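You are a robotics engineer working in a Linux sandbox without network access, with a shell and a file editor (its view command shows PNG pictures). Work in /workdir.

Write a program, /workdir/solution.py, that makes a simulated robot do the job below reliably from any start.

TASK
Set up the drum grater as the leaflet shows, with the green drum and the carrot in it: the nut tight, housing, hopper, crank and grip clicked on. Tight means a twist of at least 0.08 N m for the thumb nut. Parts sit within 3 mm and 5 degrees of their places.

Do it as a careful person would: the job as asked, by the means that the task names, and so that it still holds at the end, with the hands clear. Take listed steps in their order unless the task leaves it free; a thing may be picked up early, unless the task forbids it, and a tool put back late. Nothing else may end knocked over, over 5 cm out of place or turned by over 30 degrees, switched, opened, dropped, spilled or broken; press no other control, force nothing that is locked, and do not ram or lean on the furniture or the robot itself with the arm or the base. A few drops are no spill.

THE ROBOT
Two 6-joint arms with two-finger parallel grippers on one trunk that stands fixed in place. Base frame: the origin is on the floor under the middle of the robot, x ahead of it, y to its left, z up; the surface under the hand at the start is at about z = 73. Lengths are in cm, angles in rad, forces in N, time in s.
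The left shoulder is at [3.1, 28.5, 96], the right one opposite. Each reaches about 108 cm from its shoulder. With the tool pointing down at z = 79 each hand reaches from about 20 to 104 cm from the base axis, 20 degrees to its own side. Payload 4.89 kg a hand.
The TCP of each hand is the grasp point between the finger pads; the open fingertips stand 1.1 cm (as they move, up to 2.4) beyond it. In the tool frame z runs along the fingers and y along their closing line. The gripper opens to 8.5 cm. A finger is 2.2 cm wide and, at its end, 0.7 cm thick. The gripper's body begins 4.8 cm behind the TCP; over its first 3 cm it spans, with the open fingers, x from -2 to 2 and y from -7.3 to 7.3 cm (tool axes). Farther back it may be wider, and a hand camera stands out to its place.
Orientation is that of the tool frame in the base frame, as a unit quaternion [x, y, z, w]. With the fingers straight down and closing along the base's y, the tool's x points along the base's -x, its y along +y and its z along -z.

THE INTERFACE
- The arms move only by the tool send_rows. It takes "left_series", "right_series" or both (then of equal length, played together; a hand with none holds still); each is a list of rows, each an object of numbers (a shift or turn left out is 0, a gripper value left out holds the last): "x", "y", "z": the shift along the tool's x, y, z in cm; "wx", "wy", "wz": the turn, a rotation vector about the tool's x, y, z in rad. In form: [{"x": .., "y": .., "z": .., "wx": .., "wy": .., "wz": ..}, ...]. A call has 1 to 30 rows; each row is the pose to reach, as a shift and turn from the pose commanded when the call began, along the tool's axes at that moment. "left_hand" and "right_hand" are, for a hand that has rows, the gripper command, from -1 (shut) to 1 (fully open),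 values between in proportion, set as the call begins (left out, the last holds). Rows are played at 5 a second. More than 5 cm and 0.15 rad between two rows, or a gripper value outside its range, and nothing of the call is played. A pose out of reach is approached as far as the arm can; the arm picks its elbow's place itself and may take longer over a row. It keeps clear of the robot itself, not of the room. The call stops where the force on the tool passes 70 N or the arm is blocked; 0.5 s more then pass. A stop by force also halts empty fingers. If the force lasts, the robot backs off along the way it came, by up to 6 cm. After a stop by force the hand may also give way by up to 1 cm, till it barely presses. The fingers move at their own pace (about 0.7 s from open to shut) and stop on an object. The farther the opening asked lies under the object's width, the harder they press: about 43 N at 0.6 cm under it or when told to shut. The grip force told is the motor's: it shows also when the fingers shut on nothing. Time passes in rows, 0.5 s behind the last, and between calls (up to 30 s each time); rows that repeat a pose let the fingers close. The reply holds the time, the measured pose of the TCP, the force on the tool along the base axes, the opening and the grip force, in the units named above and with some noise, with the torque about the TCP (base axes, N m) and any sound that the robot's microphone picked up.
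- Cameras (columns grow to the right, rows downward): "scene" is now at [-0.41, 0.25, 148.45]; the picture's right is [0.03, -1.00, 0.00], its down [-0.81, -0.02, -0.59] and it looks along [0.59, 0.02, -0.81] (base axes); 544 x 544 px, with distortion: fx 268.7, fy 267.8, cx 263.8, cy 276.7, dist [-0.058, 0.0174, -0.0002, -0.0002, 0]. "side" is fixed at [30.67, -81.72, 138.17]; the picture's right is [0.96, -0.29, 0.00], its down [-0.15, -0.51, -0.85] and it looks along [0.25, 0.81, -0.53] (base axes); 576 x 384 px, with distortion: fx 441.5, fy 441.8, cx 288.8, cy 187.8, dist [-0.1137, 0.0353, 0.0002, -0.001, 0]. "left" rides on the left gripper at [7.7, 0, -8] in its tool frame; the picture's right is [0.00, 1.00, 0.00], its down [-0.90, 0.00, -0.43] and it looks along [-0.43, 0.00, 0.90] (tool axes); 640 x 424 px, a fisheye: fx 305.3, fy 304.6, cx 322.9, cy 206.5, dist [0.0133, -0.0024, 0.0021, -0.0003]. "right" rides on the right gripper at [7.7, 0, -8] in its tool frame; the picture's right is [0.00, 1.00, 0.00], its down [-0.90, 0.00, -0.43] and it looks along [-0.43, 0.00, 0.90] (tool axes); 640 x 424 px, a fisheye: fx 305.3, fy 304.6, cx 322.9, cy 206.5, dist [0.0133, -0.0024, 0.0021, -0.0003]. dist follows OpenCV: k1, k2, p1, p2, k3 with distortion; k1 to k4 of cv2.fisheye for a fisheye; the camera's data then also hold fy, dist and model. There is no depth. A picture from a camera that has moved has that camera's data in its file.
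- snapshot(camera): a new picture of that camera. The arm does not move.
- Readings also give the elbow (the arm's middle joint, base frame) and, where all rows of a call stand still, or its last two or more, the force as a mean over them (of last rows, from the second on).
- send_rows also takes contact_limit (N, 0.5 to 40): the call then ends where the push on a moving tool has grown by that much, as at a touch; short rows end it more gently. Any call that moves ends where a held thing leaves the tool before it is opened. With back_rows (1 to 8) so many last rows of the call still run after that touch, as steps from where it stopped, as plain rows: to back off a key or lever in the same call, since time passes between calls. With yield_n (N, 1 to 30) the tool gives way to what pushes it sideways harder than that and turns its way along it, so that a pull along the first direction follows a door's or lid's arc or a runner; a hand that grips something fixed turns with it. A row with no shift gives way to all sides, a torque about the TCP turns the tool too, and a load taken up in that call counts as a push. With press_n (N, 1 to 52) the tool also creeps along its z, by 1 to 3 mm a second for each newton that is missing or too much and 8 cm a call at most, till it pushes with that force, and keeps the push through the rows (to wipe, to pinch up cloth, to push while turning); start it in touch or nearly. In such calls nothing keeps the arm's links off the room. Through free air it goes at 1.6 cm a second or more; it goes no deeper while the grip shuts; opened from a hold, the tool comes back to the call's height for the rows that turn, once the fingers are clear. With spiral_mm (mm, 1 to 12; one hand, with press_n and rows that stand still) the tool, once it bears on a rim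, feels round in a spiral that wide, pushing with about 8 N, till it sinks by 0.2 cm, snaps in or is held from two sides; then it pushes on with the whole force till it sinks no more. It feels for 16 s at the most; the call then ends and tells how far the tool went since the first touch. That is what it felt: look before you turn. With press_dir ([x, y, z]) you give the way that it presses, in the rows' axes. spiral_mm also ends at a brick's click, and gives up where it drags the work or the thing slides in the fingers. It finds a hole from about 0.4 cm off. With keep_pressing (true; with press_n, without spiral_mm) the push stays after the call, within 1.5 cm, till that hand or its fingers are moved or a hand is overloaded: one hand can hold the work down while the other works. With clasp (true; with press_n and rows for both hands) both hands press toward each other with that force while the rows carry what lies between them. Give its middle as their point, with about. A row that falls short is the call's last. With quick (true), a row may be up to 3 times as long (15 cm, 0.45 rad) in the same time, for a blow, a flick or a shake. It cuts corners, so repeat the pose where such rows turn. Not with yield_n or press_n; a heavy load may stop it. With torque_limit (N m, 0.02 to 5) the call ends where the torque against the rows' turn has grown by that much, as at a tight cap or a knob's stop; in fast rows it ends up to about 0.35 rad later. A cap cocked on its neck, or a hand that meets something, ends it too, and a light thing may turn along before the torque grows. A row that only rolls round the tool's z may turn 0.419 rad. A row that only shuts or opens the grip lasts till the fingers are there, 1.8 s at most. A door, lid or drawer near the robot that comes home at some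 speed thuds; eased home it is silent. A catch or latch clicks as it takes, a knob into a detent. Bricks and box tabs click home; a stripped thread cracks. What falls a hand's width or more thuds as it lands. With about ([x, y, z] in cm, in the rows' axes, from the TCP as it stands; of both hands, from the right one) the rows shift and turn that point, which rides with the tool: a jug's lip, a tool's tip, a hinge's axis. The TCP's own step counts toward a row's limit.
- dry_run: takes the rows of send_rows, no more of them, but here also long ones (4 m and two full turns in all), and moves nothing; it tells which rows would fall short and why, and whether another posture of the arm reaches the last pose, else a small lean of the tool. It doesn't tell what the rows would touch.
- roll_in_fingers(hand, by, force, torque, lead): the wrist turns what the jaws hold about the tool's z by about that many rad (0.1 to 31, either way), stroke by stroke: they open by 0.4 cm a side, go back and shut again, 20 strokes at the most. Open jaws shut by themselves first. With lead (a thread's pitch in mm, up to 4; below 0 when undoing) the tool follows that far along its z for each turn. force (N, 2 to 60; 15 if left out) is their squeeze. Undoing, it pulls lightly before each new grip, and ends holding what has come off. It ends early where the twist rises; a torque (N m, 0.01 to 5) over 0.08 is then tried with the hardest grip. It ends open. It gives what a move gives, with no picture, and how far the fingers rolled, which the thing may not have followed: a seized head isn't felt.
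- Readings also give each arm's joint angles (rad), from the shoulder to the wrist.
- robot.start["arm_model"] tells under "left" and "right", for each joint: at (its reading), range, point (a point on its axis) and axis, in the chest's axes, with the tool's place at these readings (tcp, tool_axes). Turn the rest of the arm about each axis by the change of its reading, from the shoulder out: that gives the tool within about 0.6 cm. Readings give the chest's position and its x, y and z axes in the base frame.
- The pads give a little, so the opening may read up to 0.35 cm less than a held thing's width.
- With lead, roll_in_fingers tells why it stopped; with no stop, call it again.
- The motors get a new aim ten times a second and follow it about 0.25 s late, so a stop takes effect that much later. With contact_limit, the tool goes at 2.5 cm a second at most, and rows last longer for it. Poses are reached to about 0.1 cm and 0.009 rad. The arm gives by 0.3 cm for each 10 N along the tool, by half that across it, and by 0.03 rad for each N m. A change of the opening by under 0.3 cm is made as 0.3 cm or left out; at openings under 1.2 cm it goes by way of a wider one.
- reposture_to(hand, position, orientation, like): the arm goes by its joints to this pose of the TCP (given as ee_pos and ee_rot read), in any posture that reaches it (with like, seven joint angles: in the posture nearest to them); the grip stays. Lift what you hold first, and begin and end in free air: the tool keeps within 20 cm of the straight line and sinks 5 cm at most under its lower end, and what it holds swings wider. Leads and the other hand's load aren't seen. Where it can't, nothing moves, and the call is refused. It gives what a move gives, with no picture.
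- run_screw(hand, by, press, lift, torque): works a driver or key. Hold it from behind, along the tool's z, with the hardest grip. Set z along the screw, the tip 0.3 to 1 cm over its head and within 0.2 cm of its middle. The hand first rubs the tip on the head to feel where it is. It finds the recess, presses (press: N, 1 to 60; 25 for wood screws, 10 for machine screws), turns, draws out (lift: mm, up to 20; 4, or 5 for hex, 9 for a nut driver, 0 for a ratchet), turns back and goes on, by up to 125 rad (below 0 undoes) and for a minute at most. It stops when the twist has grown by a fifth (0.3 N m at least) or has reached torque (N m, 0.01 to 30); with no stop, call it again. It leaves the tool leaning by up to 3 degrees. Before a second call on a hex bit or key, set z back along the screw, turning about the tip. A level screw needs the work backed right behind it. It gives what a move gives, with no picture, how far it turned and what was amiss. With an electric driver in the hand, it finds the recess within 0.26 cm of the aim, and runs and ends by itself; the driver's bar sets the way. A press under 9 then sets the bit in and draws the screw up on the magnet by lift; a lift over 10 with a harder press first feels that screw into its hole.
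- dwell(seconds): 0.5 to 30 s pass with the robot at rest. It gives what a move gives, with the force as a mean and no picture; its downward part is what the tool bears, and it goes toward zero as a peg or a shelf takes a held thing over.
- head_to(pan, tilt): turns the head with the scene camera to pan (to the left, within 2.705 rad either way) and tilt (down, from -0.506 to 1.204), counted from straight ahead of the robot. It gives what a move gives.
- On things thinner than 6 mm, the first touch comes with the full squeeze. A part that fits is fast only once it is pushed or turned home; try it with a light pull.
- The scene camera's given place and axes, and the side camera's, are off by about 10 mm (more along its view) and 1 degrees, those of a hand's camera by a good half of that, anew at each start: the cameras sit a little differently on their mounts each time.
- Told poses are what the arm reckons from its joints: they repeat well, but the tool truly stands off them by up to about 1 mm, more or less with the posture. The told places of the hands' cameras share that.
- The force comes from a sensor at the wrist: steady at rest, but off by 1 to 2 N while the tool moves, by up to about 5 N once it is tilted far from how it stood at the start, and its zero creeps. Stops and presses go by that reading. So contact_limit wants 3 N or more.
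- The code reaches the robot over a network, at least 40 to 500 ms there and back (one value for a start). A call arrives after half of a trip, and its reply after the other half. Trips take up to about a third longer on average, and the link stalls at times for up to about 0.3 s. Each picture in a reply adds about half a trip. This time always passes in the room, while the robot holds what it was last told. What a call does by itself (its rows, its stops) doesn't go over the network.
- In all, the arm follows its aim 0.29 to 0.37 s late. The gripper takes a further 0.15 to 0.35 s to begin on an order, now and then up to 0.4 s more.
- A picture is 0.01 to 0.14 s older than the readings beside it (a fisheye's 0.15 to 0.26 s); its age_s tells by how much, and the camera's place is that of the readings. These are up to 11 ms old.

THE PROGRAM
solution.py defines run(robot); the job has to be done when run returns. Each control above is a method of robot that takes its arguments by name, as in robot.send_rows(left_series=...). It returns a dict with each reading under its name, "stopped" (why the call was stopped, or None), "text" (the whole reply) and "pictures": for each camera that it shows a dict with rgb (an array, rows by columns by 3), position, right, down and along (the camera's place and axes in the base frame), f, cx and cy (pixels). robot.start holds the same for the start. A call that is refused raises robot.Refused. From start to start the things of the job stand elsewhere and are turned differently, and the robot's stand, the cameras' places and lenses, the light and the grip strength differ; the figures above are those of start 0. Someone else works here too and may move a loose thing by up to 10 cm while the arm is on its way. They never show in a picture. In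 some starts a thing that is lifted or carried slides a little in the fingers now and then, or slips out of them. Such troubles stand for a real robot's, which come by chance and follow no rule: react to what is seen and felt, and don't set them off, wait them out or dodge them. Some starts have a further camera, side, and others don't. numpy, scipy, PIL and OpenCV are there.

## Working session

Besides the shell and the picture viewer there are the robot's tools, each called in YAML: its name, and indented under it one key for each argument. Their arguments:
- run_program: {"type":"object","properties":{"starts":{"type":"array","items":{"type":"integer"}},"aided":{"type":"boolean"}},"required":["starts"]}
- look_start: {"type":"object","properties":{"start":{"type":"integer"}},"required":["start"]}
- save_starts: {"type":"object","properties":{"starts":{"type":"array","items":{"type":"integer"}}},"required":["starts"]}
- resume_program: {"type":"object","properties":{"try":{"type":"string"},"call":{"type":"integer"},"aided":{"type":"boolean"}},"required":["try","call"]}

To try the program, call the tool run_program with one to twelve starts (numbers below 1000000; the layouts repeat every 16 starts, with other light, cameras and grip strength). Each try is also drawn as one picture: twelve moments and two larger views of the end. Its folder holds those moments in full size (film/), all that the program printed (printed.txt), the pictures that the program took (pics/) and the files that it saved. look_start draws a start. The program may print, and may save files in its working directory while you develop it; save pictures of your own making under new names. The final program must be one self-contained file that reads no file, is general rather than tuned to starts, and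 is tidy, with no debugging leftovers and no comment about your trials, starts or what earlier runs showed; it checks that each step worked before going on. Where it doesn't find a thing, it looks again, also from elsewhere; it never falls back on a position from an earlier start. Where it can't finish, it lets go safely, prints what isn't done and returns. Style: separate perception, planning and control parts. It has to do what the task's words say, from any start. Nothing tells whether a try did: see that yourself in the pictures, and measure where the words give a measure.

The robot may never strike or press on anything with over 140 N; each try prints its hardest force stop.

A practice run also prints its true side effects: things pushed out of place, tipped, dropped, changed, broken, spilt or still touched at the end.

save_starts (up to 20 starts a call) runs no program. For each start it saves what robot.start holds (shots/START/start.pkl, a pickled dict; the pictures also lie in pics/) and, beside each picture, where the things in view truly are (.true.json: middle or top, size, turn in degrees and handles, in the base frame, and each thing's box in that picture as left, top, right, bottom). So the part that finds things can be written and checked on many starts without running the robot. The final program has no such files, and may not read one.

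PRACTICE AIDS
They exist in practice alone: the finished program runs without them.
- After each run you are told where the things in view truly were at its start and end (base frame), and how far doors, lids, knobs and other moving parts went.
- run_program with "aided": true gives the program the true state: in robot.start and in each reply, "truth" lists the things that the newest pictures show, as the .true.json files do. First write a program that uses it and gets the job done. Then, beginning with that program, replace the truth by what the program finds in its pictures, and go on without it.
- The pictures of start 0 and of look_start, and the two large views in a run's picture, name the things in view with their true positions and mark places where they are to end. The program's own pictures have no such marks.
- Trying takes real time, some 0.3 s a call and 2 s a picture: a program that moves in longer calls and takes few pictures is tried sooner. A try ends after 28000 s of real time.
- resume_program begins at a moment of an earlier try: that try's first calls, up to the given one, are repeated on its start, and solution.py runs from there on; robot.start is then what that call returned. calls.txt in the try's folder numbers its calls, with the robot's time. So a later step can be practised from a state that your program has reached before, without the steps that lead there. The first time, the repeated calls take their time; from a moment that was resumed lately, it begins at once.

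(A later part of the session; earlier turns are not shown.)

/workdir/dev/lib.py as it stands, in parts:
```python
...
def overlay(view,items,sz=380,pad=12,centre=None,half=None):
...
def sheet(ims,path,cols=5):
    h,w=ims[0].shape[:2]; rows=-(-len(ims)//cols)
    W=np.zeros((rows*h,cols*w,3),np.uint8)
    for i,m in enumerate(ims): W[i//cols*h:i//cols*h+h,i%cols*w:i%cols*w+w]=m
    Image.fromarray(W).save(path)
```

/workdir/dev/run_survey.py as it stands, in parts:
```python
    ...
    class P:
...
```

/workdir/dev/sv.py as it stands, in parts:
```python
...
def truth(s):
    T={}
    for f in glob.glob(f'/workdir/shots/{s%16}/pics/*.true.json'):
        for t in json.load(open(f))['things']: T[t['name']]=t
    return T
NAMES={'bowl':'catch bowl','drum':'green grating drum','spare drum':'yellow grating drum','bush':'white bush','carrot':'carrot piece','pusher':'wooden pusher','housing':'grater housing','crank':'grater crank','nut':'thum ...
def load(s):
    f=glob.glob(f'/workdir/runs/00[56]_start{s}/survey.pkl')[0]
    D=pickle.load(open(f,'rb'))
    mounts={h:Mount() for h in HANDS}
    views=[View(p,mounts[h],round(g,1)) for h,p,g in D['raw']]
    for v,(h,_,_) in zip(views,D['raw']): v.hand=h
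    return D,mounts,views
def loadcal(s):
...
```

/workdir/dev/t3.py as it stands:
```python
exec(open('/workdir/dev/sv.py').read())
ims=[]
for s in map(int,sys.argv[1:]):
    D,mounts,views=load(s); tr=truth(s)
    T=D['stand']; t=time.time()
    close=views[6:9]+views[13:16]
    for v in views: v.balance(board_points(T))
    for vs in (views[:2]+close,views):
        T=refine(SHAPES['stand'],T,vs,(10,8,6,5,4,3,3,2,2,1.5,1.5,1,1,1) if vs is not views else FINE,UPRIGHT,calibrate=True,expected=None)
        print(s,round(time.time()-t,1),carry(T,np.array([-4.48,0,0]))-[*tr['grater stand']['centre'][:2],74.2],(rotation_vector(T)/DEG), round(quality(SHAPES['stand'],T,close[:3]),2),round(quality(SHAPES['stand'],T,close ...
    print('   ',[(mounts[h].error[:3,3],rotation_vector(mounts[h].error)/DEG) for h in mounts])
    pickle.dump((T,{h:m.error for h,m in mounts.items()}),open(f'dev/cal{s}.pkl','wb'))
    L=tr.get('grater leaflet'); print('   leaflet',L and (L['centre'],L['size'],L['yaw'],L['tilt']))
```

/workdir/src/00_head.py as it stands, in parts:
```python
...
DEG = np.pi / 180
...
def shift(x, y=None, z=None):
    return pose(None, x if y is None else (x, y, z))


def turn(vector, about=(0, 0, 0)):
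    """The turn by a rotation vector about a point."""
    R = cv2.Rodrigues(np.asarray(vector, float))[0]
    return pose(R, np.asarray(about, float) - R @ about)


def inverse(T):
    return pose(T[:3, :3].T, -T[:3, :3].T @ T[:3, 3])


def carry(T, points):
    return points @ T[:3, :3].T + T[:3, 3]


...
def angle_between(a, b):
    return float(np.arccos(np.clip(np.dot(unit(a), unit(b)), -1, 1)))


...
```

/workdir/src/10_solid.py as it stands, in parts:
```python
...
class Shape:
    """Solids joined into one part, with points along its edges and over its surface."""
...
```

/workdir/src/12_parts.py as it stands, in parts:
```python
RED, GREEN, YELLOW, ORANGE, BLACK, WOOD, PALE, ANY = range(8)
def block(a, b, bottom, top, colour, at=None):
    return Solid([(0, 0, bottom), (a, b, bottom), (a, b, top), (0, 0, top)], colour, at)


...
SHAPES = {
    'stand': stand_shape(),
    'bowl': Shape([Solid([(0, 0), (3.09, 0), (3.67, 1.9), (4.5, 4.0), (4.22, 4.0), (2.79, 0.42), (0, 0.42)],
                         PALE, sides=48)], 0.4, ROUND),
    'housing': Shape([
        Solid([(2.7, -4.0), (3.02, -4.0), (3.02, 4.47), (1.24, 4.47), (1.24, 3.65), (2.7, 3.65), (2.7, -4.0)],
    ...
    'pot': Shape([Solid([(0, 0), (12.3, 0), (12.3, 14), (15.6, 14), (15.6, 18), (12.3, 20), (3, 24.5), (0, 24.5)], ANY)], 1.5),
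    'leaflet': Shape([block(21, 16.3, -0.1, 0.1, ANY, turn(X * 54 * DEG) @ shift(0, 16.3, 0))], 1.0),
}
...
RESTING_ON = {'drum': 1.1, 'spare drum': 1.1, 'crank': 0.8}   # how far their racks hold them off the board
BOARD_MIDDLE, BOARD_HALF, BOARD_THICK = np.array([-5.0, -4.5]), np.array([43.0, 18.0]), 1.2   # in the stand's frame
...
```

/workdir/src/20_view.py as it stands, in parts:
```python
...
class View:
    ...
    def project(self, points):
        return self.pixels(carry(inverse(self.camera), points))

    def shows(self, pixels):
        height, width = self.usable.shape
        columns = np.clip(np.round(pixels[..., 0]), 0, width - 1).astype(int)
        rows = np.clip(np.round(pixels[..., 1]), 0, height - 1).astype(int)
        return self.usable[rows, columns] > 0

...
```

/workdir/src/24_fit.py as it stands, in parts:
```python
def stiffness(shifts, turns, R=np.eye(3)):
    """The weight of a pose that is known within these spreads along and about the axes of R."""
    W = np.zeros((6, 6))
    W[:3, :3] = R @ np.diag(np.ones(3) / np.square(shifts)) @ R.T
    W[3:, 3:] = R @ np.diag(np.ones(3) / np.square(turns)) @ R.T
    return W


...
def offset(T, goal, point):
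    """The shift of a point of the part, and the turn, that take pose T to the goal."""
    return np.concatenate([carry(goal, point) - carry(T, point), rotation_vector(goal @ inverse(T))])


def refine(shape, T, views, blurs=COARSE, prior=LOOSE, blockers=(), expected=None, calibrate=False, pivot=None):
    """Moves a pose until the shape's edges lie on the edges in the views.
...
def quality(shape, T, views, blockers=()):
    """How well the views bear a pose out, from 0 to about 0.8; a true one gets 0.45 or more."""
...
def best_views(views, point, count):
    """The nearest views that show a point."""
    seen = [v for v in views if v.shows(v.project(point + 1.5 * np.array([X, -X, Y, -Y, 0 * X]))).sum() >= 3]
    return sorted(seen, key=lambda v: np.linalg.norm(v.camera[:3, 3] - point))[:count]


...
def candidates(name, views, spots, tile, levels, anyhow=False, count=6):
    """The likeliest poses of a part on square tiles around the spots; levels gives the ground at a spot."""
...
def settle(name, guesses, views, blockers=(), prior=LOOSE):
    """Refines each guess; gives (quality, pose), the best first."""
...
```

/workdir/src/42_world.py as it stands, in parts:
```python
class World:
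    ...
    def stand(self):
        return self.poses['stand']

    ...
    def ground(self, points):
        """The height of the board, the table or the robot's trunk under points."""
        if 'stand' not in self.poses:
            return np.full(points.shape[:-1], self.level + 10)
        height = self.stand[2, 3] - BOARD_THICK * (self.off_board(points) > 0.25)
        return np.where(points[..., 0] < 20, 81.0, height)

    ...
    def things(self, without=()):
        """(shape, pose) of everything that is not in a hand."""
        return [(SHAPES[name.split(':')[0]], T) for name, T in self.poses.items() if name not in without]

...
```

View /workdir/pics/o1.png

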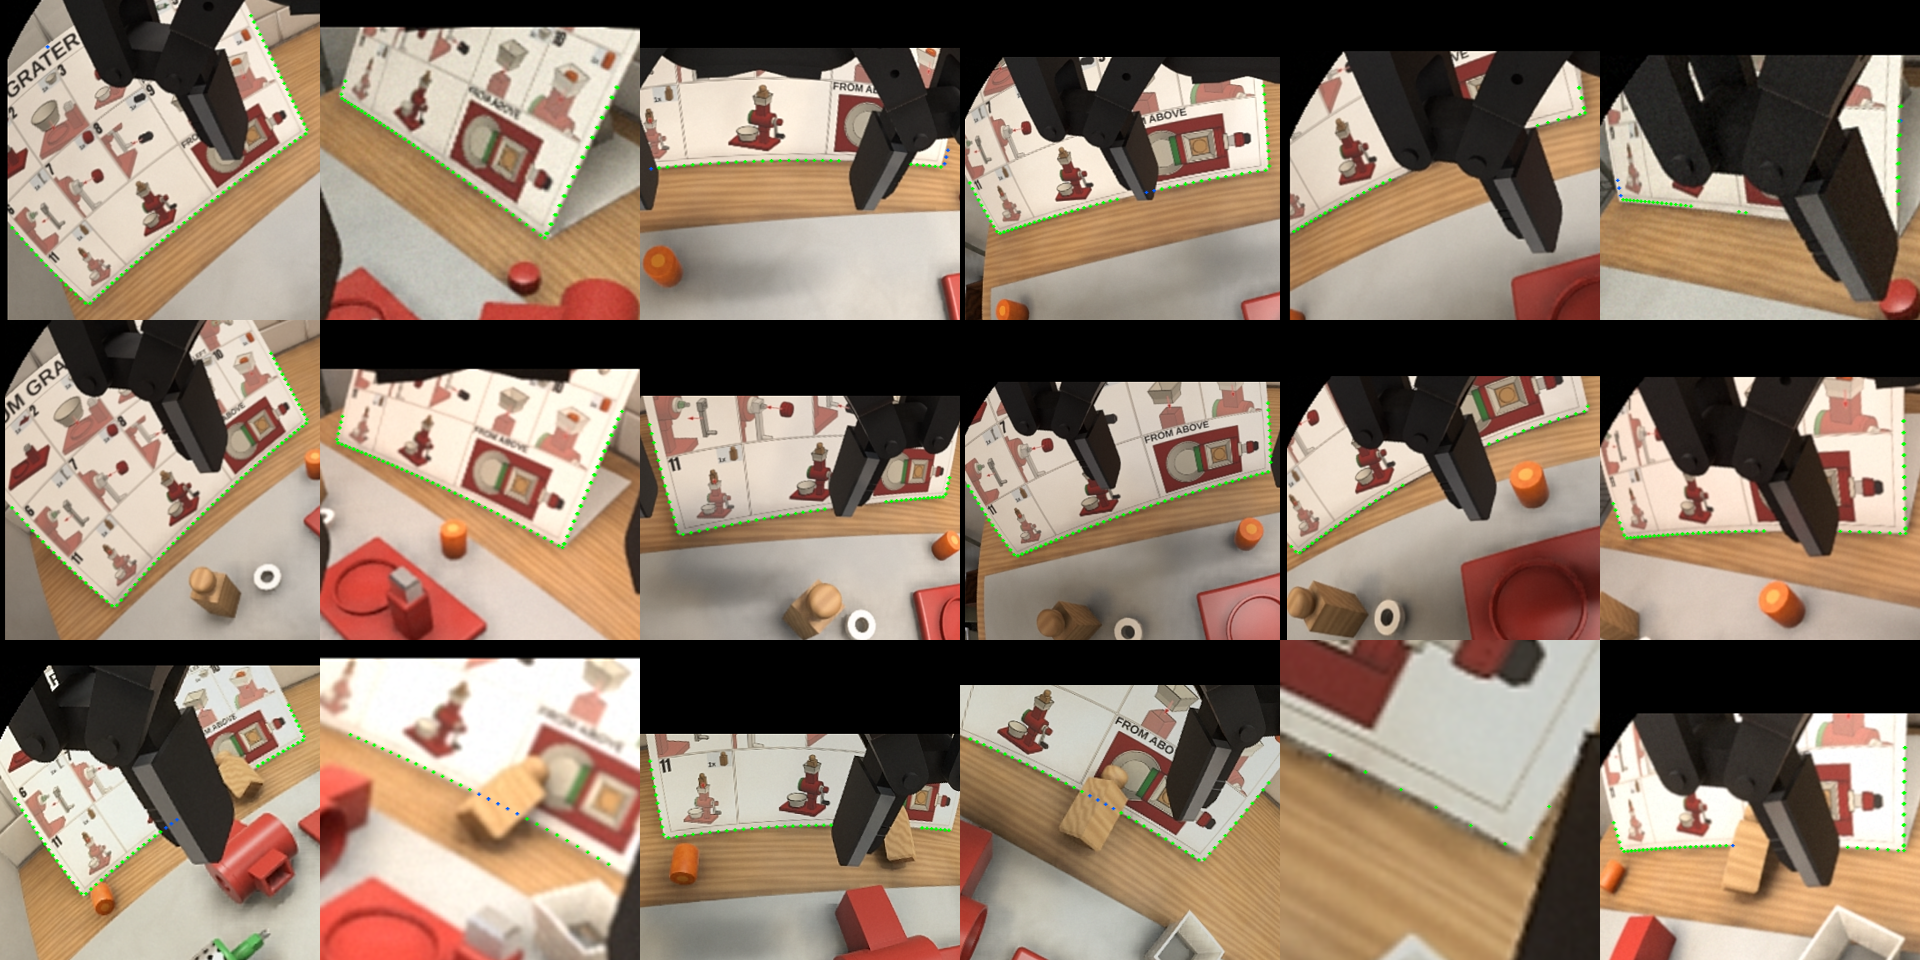

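View /workdir/start0/pics/000_side.png

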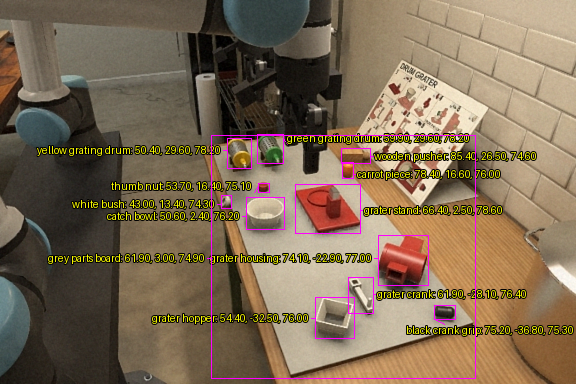

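```bash
cd /workdir && python3 - <<'E'
import re
p='src/12_parts.py'; s=open(p).read()
s=s.replace("""    'leaflet': Shape([block(21, 16.3, -0.1, 0.1, ANY, turn(X * 54 * DEG) @ shift(0, 16.3, 0))], 1.0),""",
"""    'leaflet': Shape([block(21, 14.85, -0.1, 0.1, ANY, shift(0, 0, 0.6) @ turn(X * 60 * DEG) @ shift(0, 14.85, 0))], 1.0),""")
open(p,'w').write(s)
E
cat > src/50_find.py <<'E'


LOOSE_PARTS = ('housing', 'bowl', 'drum', 'spare drum', 'hopper', 'pusher', 'carrot', 'crank', 'nut', 'grip', 'bush')
SURE, LIKELY = 0.55, 0.4   # qualities of a fit


def plausible(world, name, T):
    """Whether a loose part could lie so: on the ground or its rack, and not inside another thing."""
    shape = SHAPES[name]
    points = carry(T, shape.skin)
    heights = points[:, 2] - world.ground(points)
    if not -0.5 < np.percentile(heights, 1) < 0.6 + RESTING_ON.get(name, 0):
        return False
    centre = carry(T, shape.centre)
    for other_shape, where in world.things([name, name + ' rack:' + name, 'pot', 'leaflet']):
        local = carry(inverse(where), np.vstack([centre, (points[::7] + centre) / 2]))
        if np.linalg.norm(local[0] - other_shape.centre) < other_shape.radius + shape.radius:
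            if np.mean(cKDTree(other_shape.skin).query(local)[0] < 0.45) > 0.25:
                return False
    return True


def work_spots(world, tile):
    """The middles of tiles that cover the board and the table behind it."""
    grid = itertools.product(np.arange(-51, 46, tile), np.arange(-24, 28, tile), (0,))
    return carry(world.stand, np.array(list(grid), float))[:, :2]


def locate(world, name, views, spots, tile=6.0, guesses=()):
    """The best (quality, pose) of a loose part around some spots."""
    shape = SHAPES[name]
    blockers = world.things([name, 'pot'] + [n for n in world.poses if ':' in n])

    def levels(spot):
        return world.levels(spot, tile / 2 + 0.7 * shape.radius)

    def ranked(poses):
        return [r for r in settle(name, poses, views, blockers) if plausible(world, name, r[1])]

    rough = candidates(name, views, spots, tile, levels, count=10)
    found = ranked([*guesses, *rough])
    if not found or found[0][0] < SURE + 0.07:
        places = [carry(T, shape.centre)[:2] for T in [T for _, T in found[:2]] + rough[:4]]
        places = [p for i, p in enumerate(places) if all(np.linalg.norm(p - q) > 2 for q in places[:i])]
        found += ranked(candidates(name, views, places, 5.0, levels, anyhow=True, count=10))
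    return max(found, key=lambda r: r[0], default=(0.0, None))


def locate_leaflet(world, views):
    shape = SHAPES['leaflet']
    guesses = [world.stand @ shift(x, y, -BOARD_THICK) @ turn(Z * a * DEG)
               for x in (-29, -24, -19) for y in (17, 20, 23, 26) for a in (-4, 4)]
    views = [v for v in views if v.shows(v.project(guesses[10][:3, 3] + np.outer(np.arange(-20, 21, 5), world.stand[:3, 0]))).sum() > 4]
    fits = [refine(shape, T, views[:5], (12, 9, 6, 4, 3, 2, 1.5, 1), stiffness((9, 9, 0.1), (0.005, 0.005, 1))) for T in guesses]
    return max(((quality(shape, T, views), T) for T in fits), key=lambda r: r[0])
E
cat > dev/t5.py <<'E'
exec(open('/workdir/dev/sv.py').read())
for s in map(int,sys.argv[1:]):
    w,mounts,views=loadcal(s); tr=truth(s); out=[]; ims=[]
    t=time.time(); q,T=locate_leaflet(w,views); w.poses['leaflet']=T
    out.append(f'leaflet {q:.2f} {time.time()-t:.0f}s {(inverse(w.stand)@T)[:2,3]}')
    for n in LOOSE_PARTS:
        t=time.time(); q,T=locate(w,n,views,work_spots(w,6.0))
        if T is None: out.append(f'{n} NONE'); continue
        w.poses[n]=T; P=carry(T,SHAPES[n].corners); t_=tr.get(NAMES[n])
        e=np.linalg.norm(carry(T,SHAPES[n].centre)-t_['centre']) if t_ else -1
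        tilt=angle_between(T[:3,2],Z)/DEG
        out.append(f'{n} {q:.2f} e{e:.1f} t{tilt:.0f}/{t_ and t_["tilt"]} {time.time()-t:.0f}s'+(' <<<<' if e>1 or (t_ and abs(tilt-t_['tilt'])>8 and 'drum' not in n) else ''))
        ims+= [overlay(v,[(SHAPES[n],T)],200) for v in (best_views(views,carry(T,SHAPES[n].centre),2)*2)[:2]]
    sheet(ims[0::2]+ims[1::2],f'pics/inv{s}.png',len(ims)//2)
    pickle.dump(w.poses,open(f'dev/inv{s}.pkl','wb'))
    print(s,' | '.join(out),flush=True)
E
export OPENBLAS_NUM_THREADS=1; (python3 dev/t3.py 0 1 2 3 4 5 6 >/dev/null; python3 dev/t5.py 0 1 2 3 4 5 6 > /tmp/a.txt 2>&1) & (python3 dev/t3.py 8 11 12 13 14 15 >/dev/null; python3 dev/t5.py 8 11 12 13 14 15 > /tmp/b.txt 2>&1); wait; cat /tmp/a.txt /tmp/b.txt
```

```text
0 leaflet 0.74 1s [-20.263  24.015] | housing 0.68 e0.2 t98/97 5s | bowl 0.61 e0.2 t1/0 2s | drum 0.70 e0.1 t90/90 2s | spare drum 0.56 e0.1 t90/90 4s | hopper 0.68 e0.1 t1/0 2s | pusher 0.69 e0.2 t89/90 2s | carrot 0.48 e0.2 t179/0 1s <<<< | crank 0.70 e0.2 t1/0 6s | nut 0.83 e0.2 t0/0 1s | grip 0.69 e0.2 t91/88 2s | bush 0.74 e0.2 t57/57 2s
1 leaflet 0.59 1s [-25.852  21.544] | housing 0.55 e0.2 t97/97 6s | bowl 0.78 e0.1 t0/0 2s | drum 0.65 e0.1 t91/90 2s | spare drum 0.78 e0.2 t90/90 2s | hopper 0.72 e0.1 t0/0 2s | pusher 0.65 e0.2 t0/0 2s | carrot 0.71 e0.1 t1/0 1s | crank 0.70 e0.2 t1/0 6s | nut 0.70 e0.3 t1/0 1s | grip 0.71 e0.2 t88/88 2s | bush 0.71 e0.2 t3/0 2s
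2 leaflet 0.86 1s [-26.7    21.162] | housing 0.71 e0.1 t98/97 4s | bowl 0.73 e0.1 t1/0 2s | drum 0.73 e0.2 t90/90 2s | spare drum 0.79 e0.2 t90/90 1s | hopper 0.68 e0.1 t0/0 2s | pusher 0.68 e0.1 t0/0 2s | carrot 0.86 e0.2 t0/0 1s | crank 0.61 e58.5 t48/0 10s <<<< | nut 0.73 e0.0 t0/0 1s | grip 0.82 e0.1 t88/88 2s | bush 0.72 e0.1 t1/0 2s
3 leaflet 0.78 1s [-27.513  23.745] | housing 0.64 e0.2 t98/97 4s | bowl 0.71 e0.1 t0/0 2s | drum 0.59 e0.3 t90/90 3s | spare drum 0.55 e0.3 t90/90 4s | hopper 0.73 e0.3 t19/20 2s | pusher 0.59 e0.1 t2/0 3s | carrot 0.76 e0.1 t1/0 1s | crank 0.71 e0.3 t2/0 5s | nut 0.80 e0.2 t1/0 1s | grip 0.82 e0.2 t87/88 1s | bush 0.72 e0.2 t2/0 2s
4 leaflet 0.90 1s [-19.38  18.25] | housing 0.67 e0.1 t98/97 4s | bowl 0.83 e0.1 t0/0 2s | drum 0.73 e0.1 t90/90 2s | spare drum 0.74 e0.1 t90/90 2s | hopper 0.75 e0.1 t0/0 2s | pusher 0.73 e0.1 t0/0 2s | carrot 0.72 e0.1 t0/0 1s | crank 0.75 e0.1 t2/0 6s | nut 0.92 e0.0 t1/0 1s | grip 0.75 e0.1 t83/88 2s | bush 0.75 e0.1 t1/0 2s
5 leaflet 0.81 1s [-27.384  20.549] | housing 0.65 e0.1 t107/106 7s | bowl 0.75 e0.2 t0/0 2s | drum 0.69 e0.3 t90/90 2s | spare drum 0.69 e0.3 t90/90 2s | hopper 0.73 e0.2 t1/0 2s | pusher 0.69 e0.0 t0/0 2s | carrot 0.86 e0.4 t0/0 1s | crank 0.74 e0.1 t2/0 5s | nut 0.70 e0.2 t1/0 1s | grip 0.76 e0.1 t88/88 1s | bush 0.64 e0.1 t1/0 2s
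6 leaflet 0.51 1s [-24.768  22.785] | housing 0.66 e0.1 t97/97 4s | bowl 0.78 e0.1 t0/0 2s | drum 0.71 e0.1 t90/90 2s | spare drum 0.78 e0.1 t90/90 1s | hopper 0.79 e0.1 t0/0 2s | pusher 0.65 e0.1 t0/0 2s | carrot 0.80 e0.1 t89/90 1s | crank 0.70 e0.1 t2/0 5s | nut 0.90 e0.1 t1/0 1s | grip 0.83 e0.1 t87/88 2s | bush 0.75 e0.1 t3/0 2s
8 leaflet 0.78 1s [-18.376  21.881] | housing 0.73 e0.1 t97/97 4s | bowl 0.68 e0.1 t0/0 2s | drum 0.68 e0.1 t90/90 2s | spare drum 0.70 e0.1 t90/90 2s | hopper 0.70 e0.1 t14/14 2s | pusher 0.60 e0.2 t88/90 3s | carrot 0.75 e0.0 t91/90 1s | crank 0.72 e0.1 t1/0 6s | nut 0.88 e0.1 t0/0 1s | grip 0.86 e0.1 t89/88 2s | bush 0.75 e0.0 t1/0 2s
11 leaflet 0.93 1s [-29.215  19.628] | housing 0.71 e0.1 t107/107 6s | bowl 0.77 e0.0 t0/0 2s | drum 0.76 e0.1 t90/90 2s | spare drum 0.62 e0.1 t90/90 2s | hopper 0.75 e0.1 t1/0 2s | pusher 0.76 e0.1 t0/0 2s | carrot 0.68 e0.1 t91/90 1s | crank 0.77 e0.1 t2/0 6s | nut 0.94 e0.1 t1/0 1s | grip 0.82 e0.1 t87/88 2s | bush 0.78 e0.1 t0/0 2s
12 leaflet 0.85 1s [-23.545  22.998] | housing 0.73 e0.2 t98/97 4s | bowl 0.79 e0.1 t0/0 2s | drum 0.70 e0.1 t90/90 2s | spare drum 0.70 e0.2 t90/90 1s | hopper 0.65 e0.1 t0/0 2s | pusher 0.61 e0.2 t88/90 3s | carrot 0.86 e0.2 t0/0 1s | crank 0.77 e0.2 t1/0 6s | nut 0.91 e0.1 t0/0 1s | grip 0.81 e0.2 t88/88 2s | bush 0.75 e0.1 t2/0 2s
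13 leaflet 0.83 1s [-20.084  23.037] | housing 0.77 e0.1 t98/97 4s | bowl 0.77 e0.1 t0/0 2s | drum 0.75 e0.1 t90/90 2s | spare drum 0.70 e0.1 t90/90 2s | hopper 0.69 e0.1 t0/0 2s | pusher 0.61 e0.3 t68/71 3s | carrot 0.62 e0.2 t89/90 1s | crank 0.70 e0.1 t2/0 6s | nut 0.86 e0.1 t1/0 1s | grip 0.83 e0.1 t88/88 1s | bush 0.76 e0.1 t3/0 2s
14 leaflet 0.90 1s [-23.436  22.777] | housing 0.69 e0.2 t100/100 4s | bowl 0.72 e0.1 t0/0 2s | drum 0.72 e0.1 t90/90 2s | spare drum 0.62 e0.1 t90/90 3s | hopper 0.68 e0.2 t0/0 2s | pusher 0.75 e0.2 t0/0 2s | carrot 0.55 e0.1 t179/0 1s <<<< | crank 0.71 e0.2 t2/0 6s | nut 0.82 e0.1 t1/0 1s | grip 0.89 e0.2 t87/88 2s | bush 0.73 e0.1 t1/0 2s
15 leaflet 0.74 1s [-23.28   22.512] | housing 0.68 e0.3 t98/97 4s | bowl 0.73 e0.2 t1/0 1s | drum 0.63 e0.3 t90/90 3s | spare drum 0.72 e0.2 t91/90 2s | hopper 0.71 e0.3 t16/18 2s | pusher 0.59 e0.3 t1/0 3s | carrot 0.86 e0.3 t0/0 1s | crank 0.68 e0.3 t2/0 6s | nut 0.76 e0.2 t1/0 1s | grip 0.84 e0.3 t88/88 2s | bush 0.71 e0.3 t2/0 2s
```

```bash
cd /workdir && cat > dev/t6.py <<'E'
exec(open('/workdir/dev/sv.py').read())
w,mounts,views=loadcal(2); P=pickle.load(open('dev/inv2.pkl','rb')); P1=pickle.load(open('dev/inv1.pkl','rb'))
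T=P['stand']@inverse(P1['stand'])@P1['crank']
print(inverse(P1['stand'])@P1['crank'])
w.poses={k:v for k,v in P.items() if k not in('crank','nut','grip','bush')}
r=settle('crank',[T],views,w.things()); print(r[0][0],plausible(w,'crank',r[0][1]))
c=candidates('crank',views,work_spots(w,6),6,lambda s:w.levels(s,6),count=20)
print([(carry(K,SHAPES['crank'].centre).round(0),round(angle_between(K[:3,2],Z)/DEG)) for K in c], carry(T,SHAPES['crank'].centre))
ims=[overlay(v,[(SHAPES['crank'],r[0][1])],320,30) for v in best_views(views,T[:3,3],5)]
ims+=[overlay(v,[(SHAPES['crank'],P['crank'])],320,30) for v in best_views(views,P['crank'][:3,3],5)]
sheet(ims,'pics/o1.png',5)
E
export OPENBLAS_NUM_THREADS=1; python3 dev/t6.py
```

```text
[[ 1.     0.005 -0.007 22.952]
 [-0.005  1.     0.009 -4.433]
 [ 0.007 -0.009  1.     0.715]
 [ 0.     0.     0.     1.   ]]
0.6782028376199668 True
[(array([ 62., -28.,  76.]), 0), (array([ 63., -28.,  75.]), 90), (array([ 62., -28.,  75.]), 165), (array([90.,  4., 74.]), 90), (array([45., 42., 74.]), 90), (array([88., 23., 75.]), 90), (array([91.,  4., 74.]), 90), (array([61., 31., 75.]), 165), (array([62., 31., 76.]), 0), (array([87.,  8., 75.]), 165), (array([ 40., -38.,  75.]), 90), (array([90., 40., 75.]), 0), (array([45.,  4., 74.]), 90), (array([87.,  4., 76.]), 0), (array([62., 32., 75.]), 90), (array([87.,  4., 76.]), 165), (array([87.,  5., 76.]), 90), (array([91., 41., 74.]), 90), (array([87.,  8., 74.]), 0), (array([88., 23., 74.]), 0)] [ 61.958 -28.016  76.26 ]
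```

View /workdir/pics/o1.png

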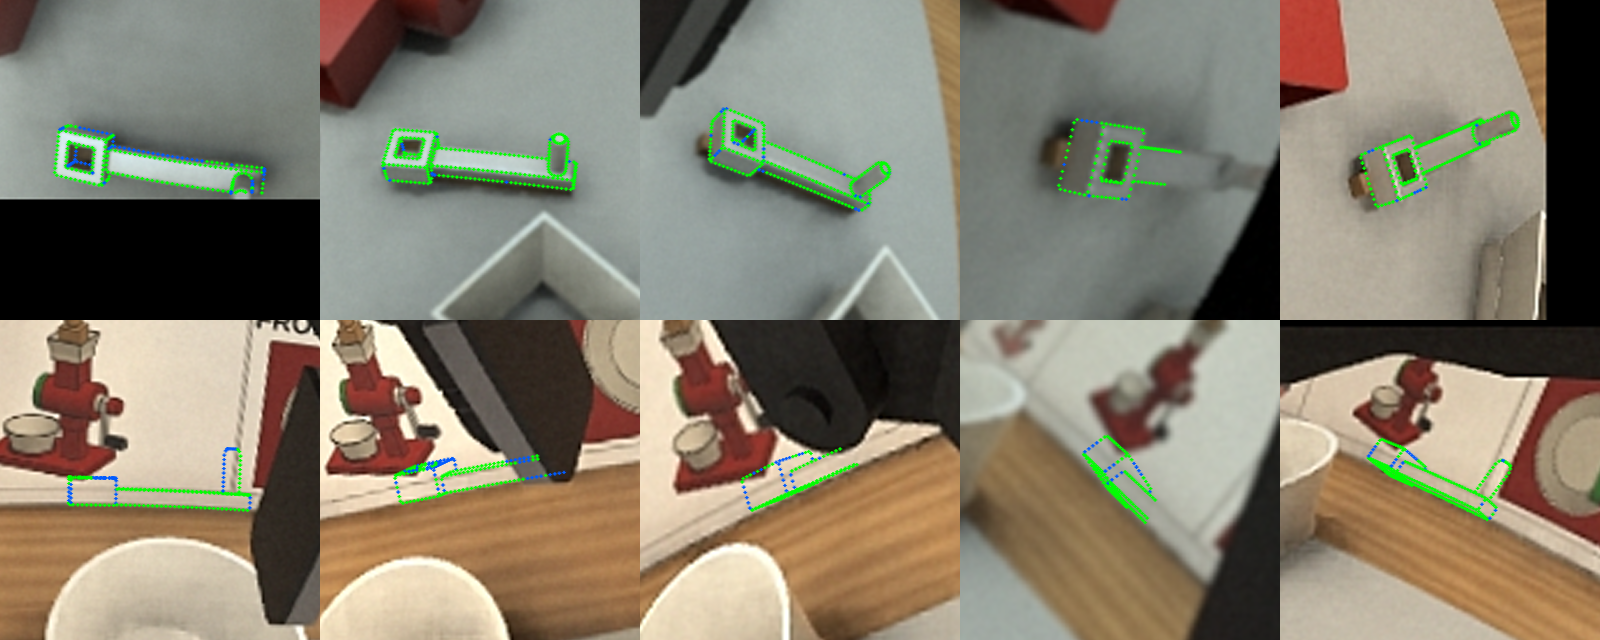

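```bash
cd /workdir && cat > dev/t6.py <<'E'
exec(open('/workdir/dev/sv.py').read())
w,mounts,views=loadcal(2); P=pickle.load(open('dev/inv2.pkl','rb')); P1=pickle.load(open('dev/inv1.pkl','rb'))
T=P['stand']@inverse(P1['stand'])@P1['crank']
w.poses={k:v for k,v in P.items() if k not in('crank','nut','grip','bush')}
c=candidates('crank',views,work_spots(w,6),6,lambda s:w.levels(s,6),count=10)
for K in c[:3]:
    q,R=settle('crank',[K],views,w.things())[0]
    print(q,offset(K,T,SHAPES['crank'].centre),offset(R,T,SHAPES['crank'].centre),plausible(w,'crank',R))
E
export OPENBLAS_NUM_THREADS=1; python3 dev/t6.py
```

```text
0.4730233156772014 [-0.321  0.224  0.751 -0.008  0.008 -0.025] [-0.325  0.313  0.538 -0.04   0.076 -0.014] True
0.3962599448183508 [-0.896  0.224  1.327 -0.12  -1.559 -0.013] [-0.847  0.027  1.379 -0.114 -1.647 -0.079] True
0.42641187348935355 [ 0.254  0.224  1.271  0.344  3.073 -0.421] [ 0.032  0.239  1.274 -0.228 -2.969  0.387] True
```

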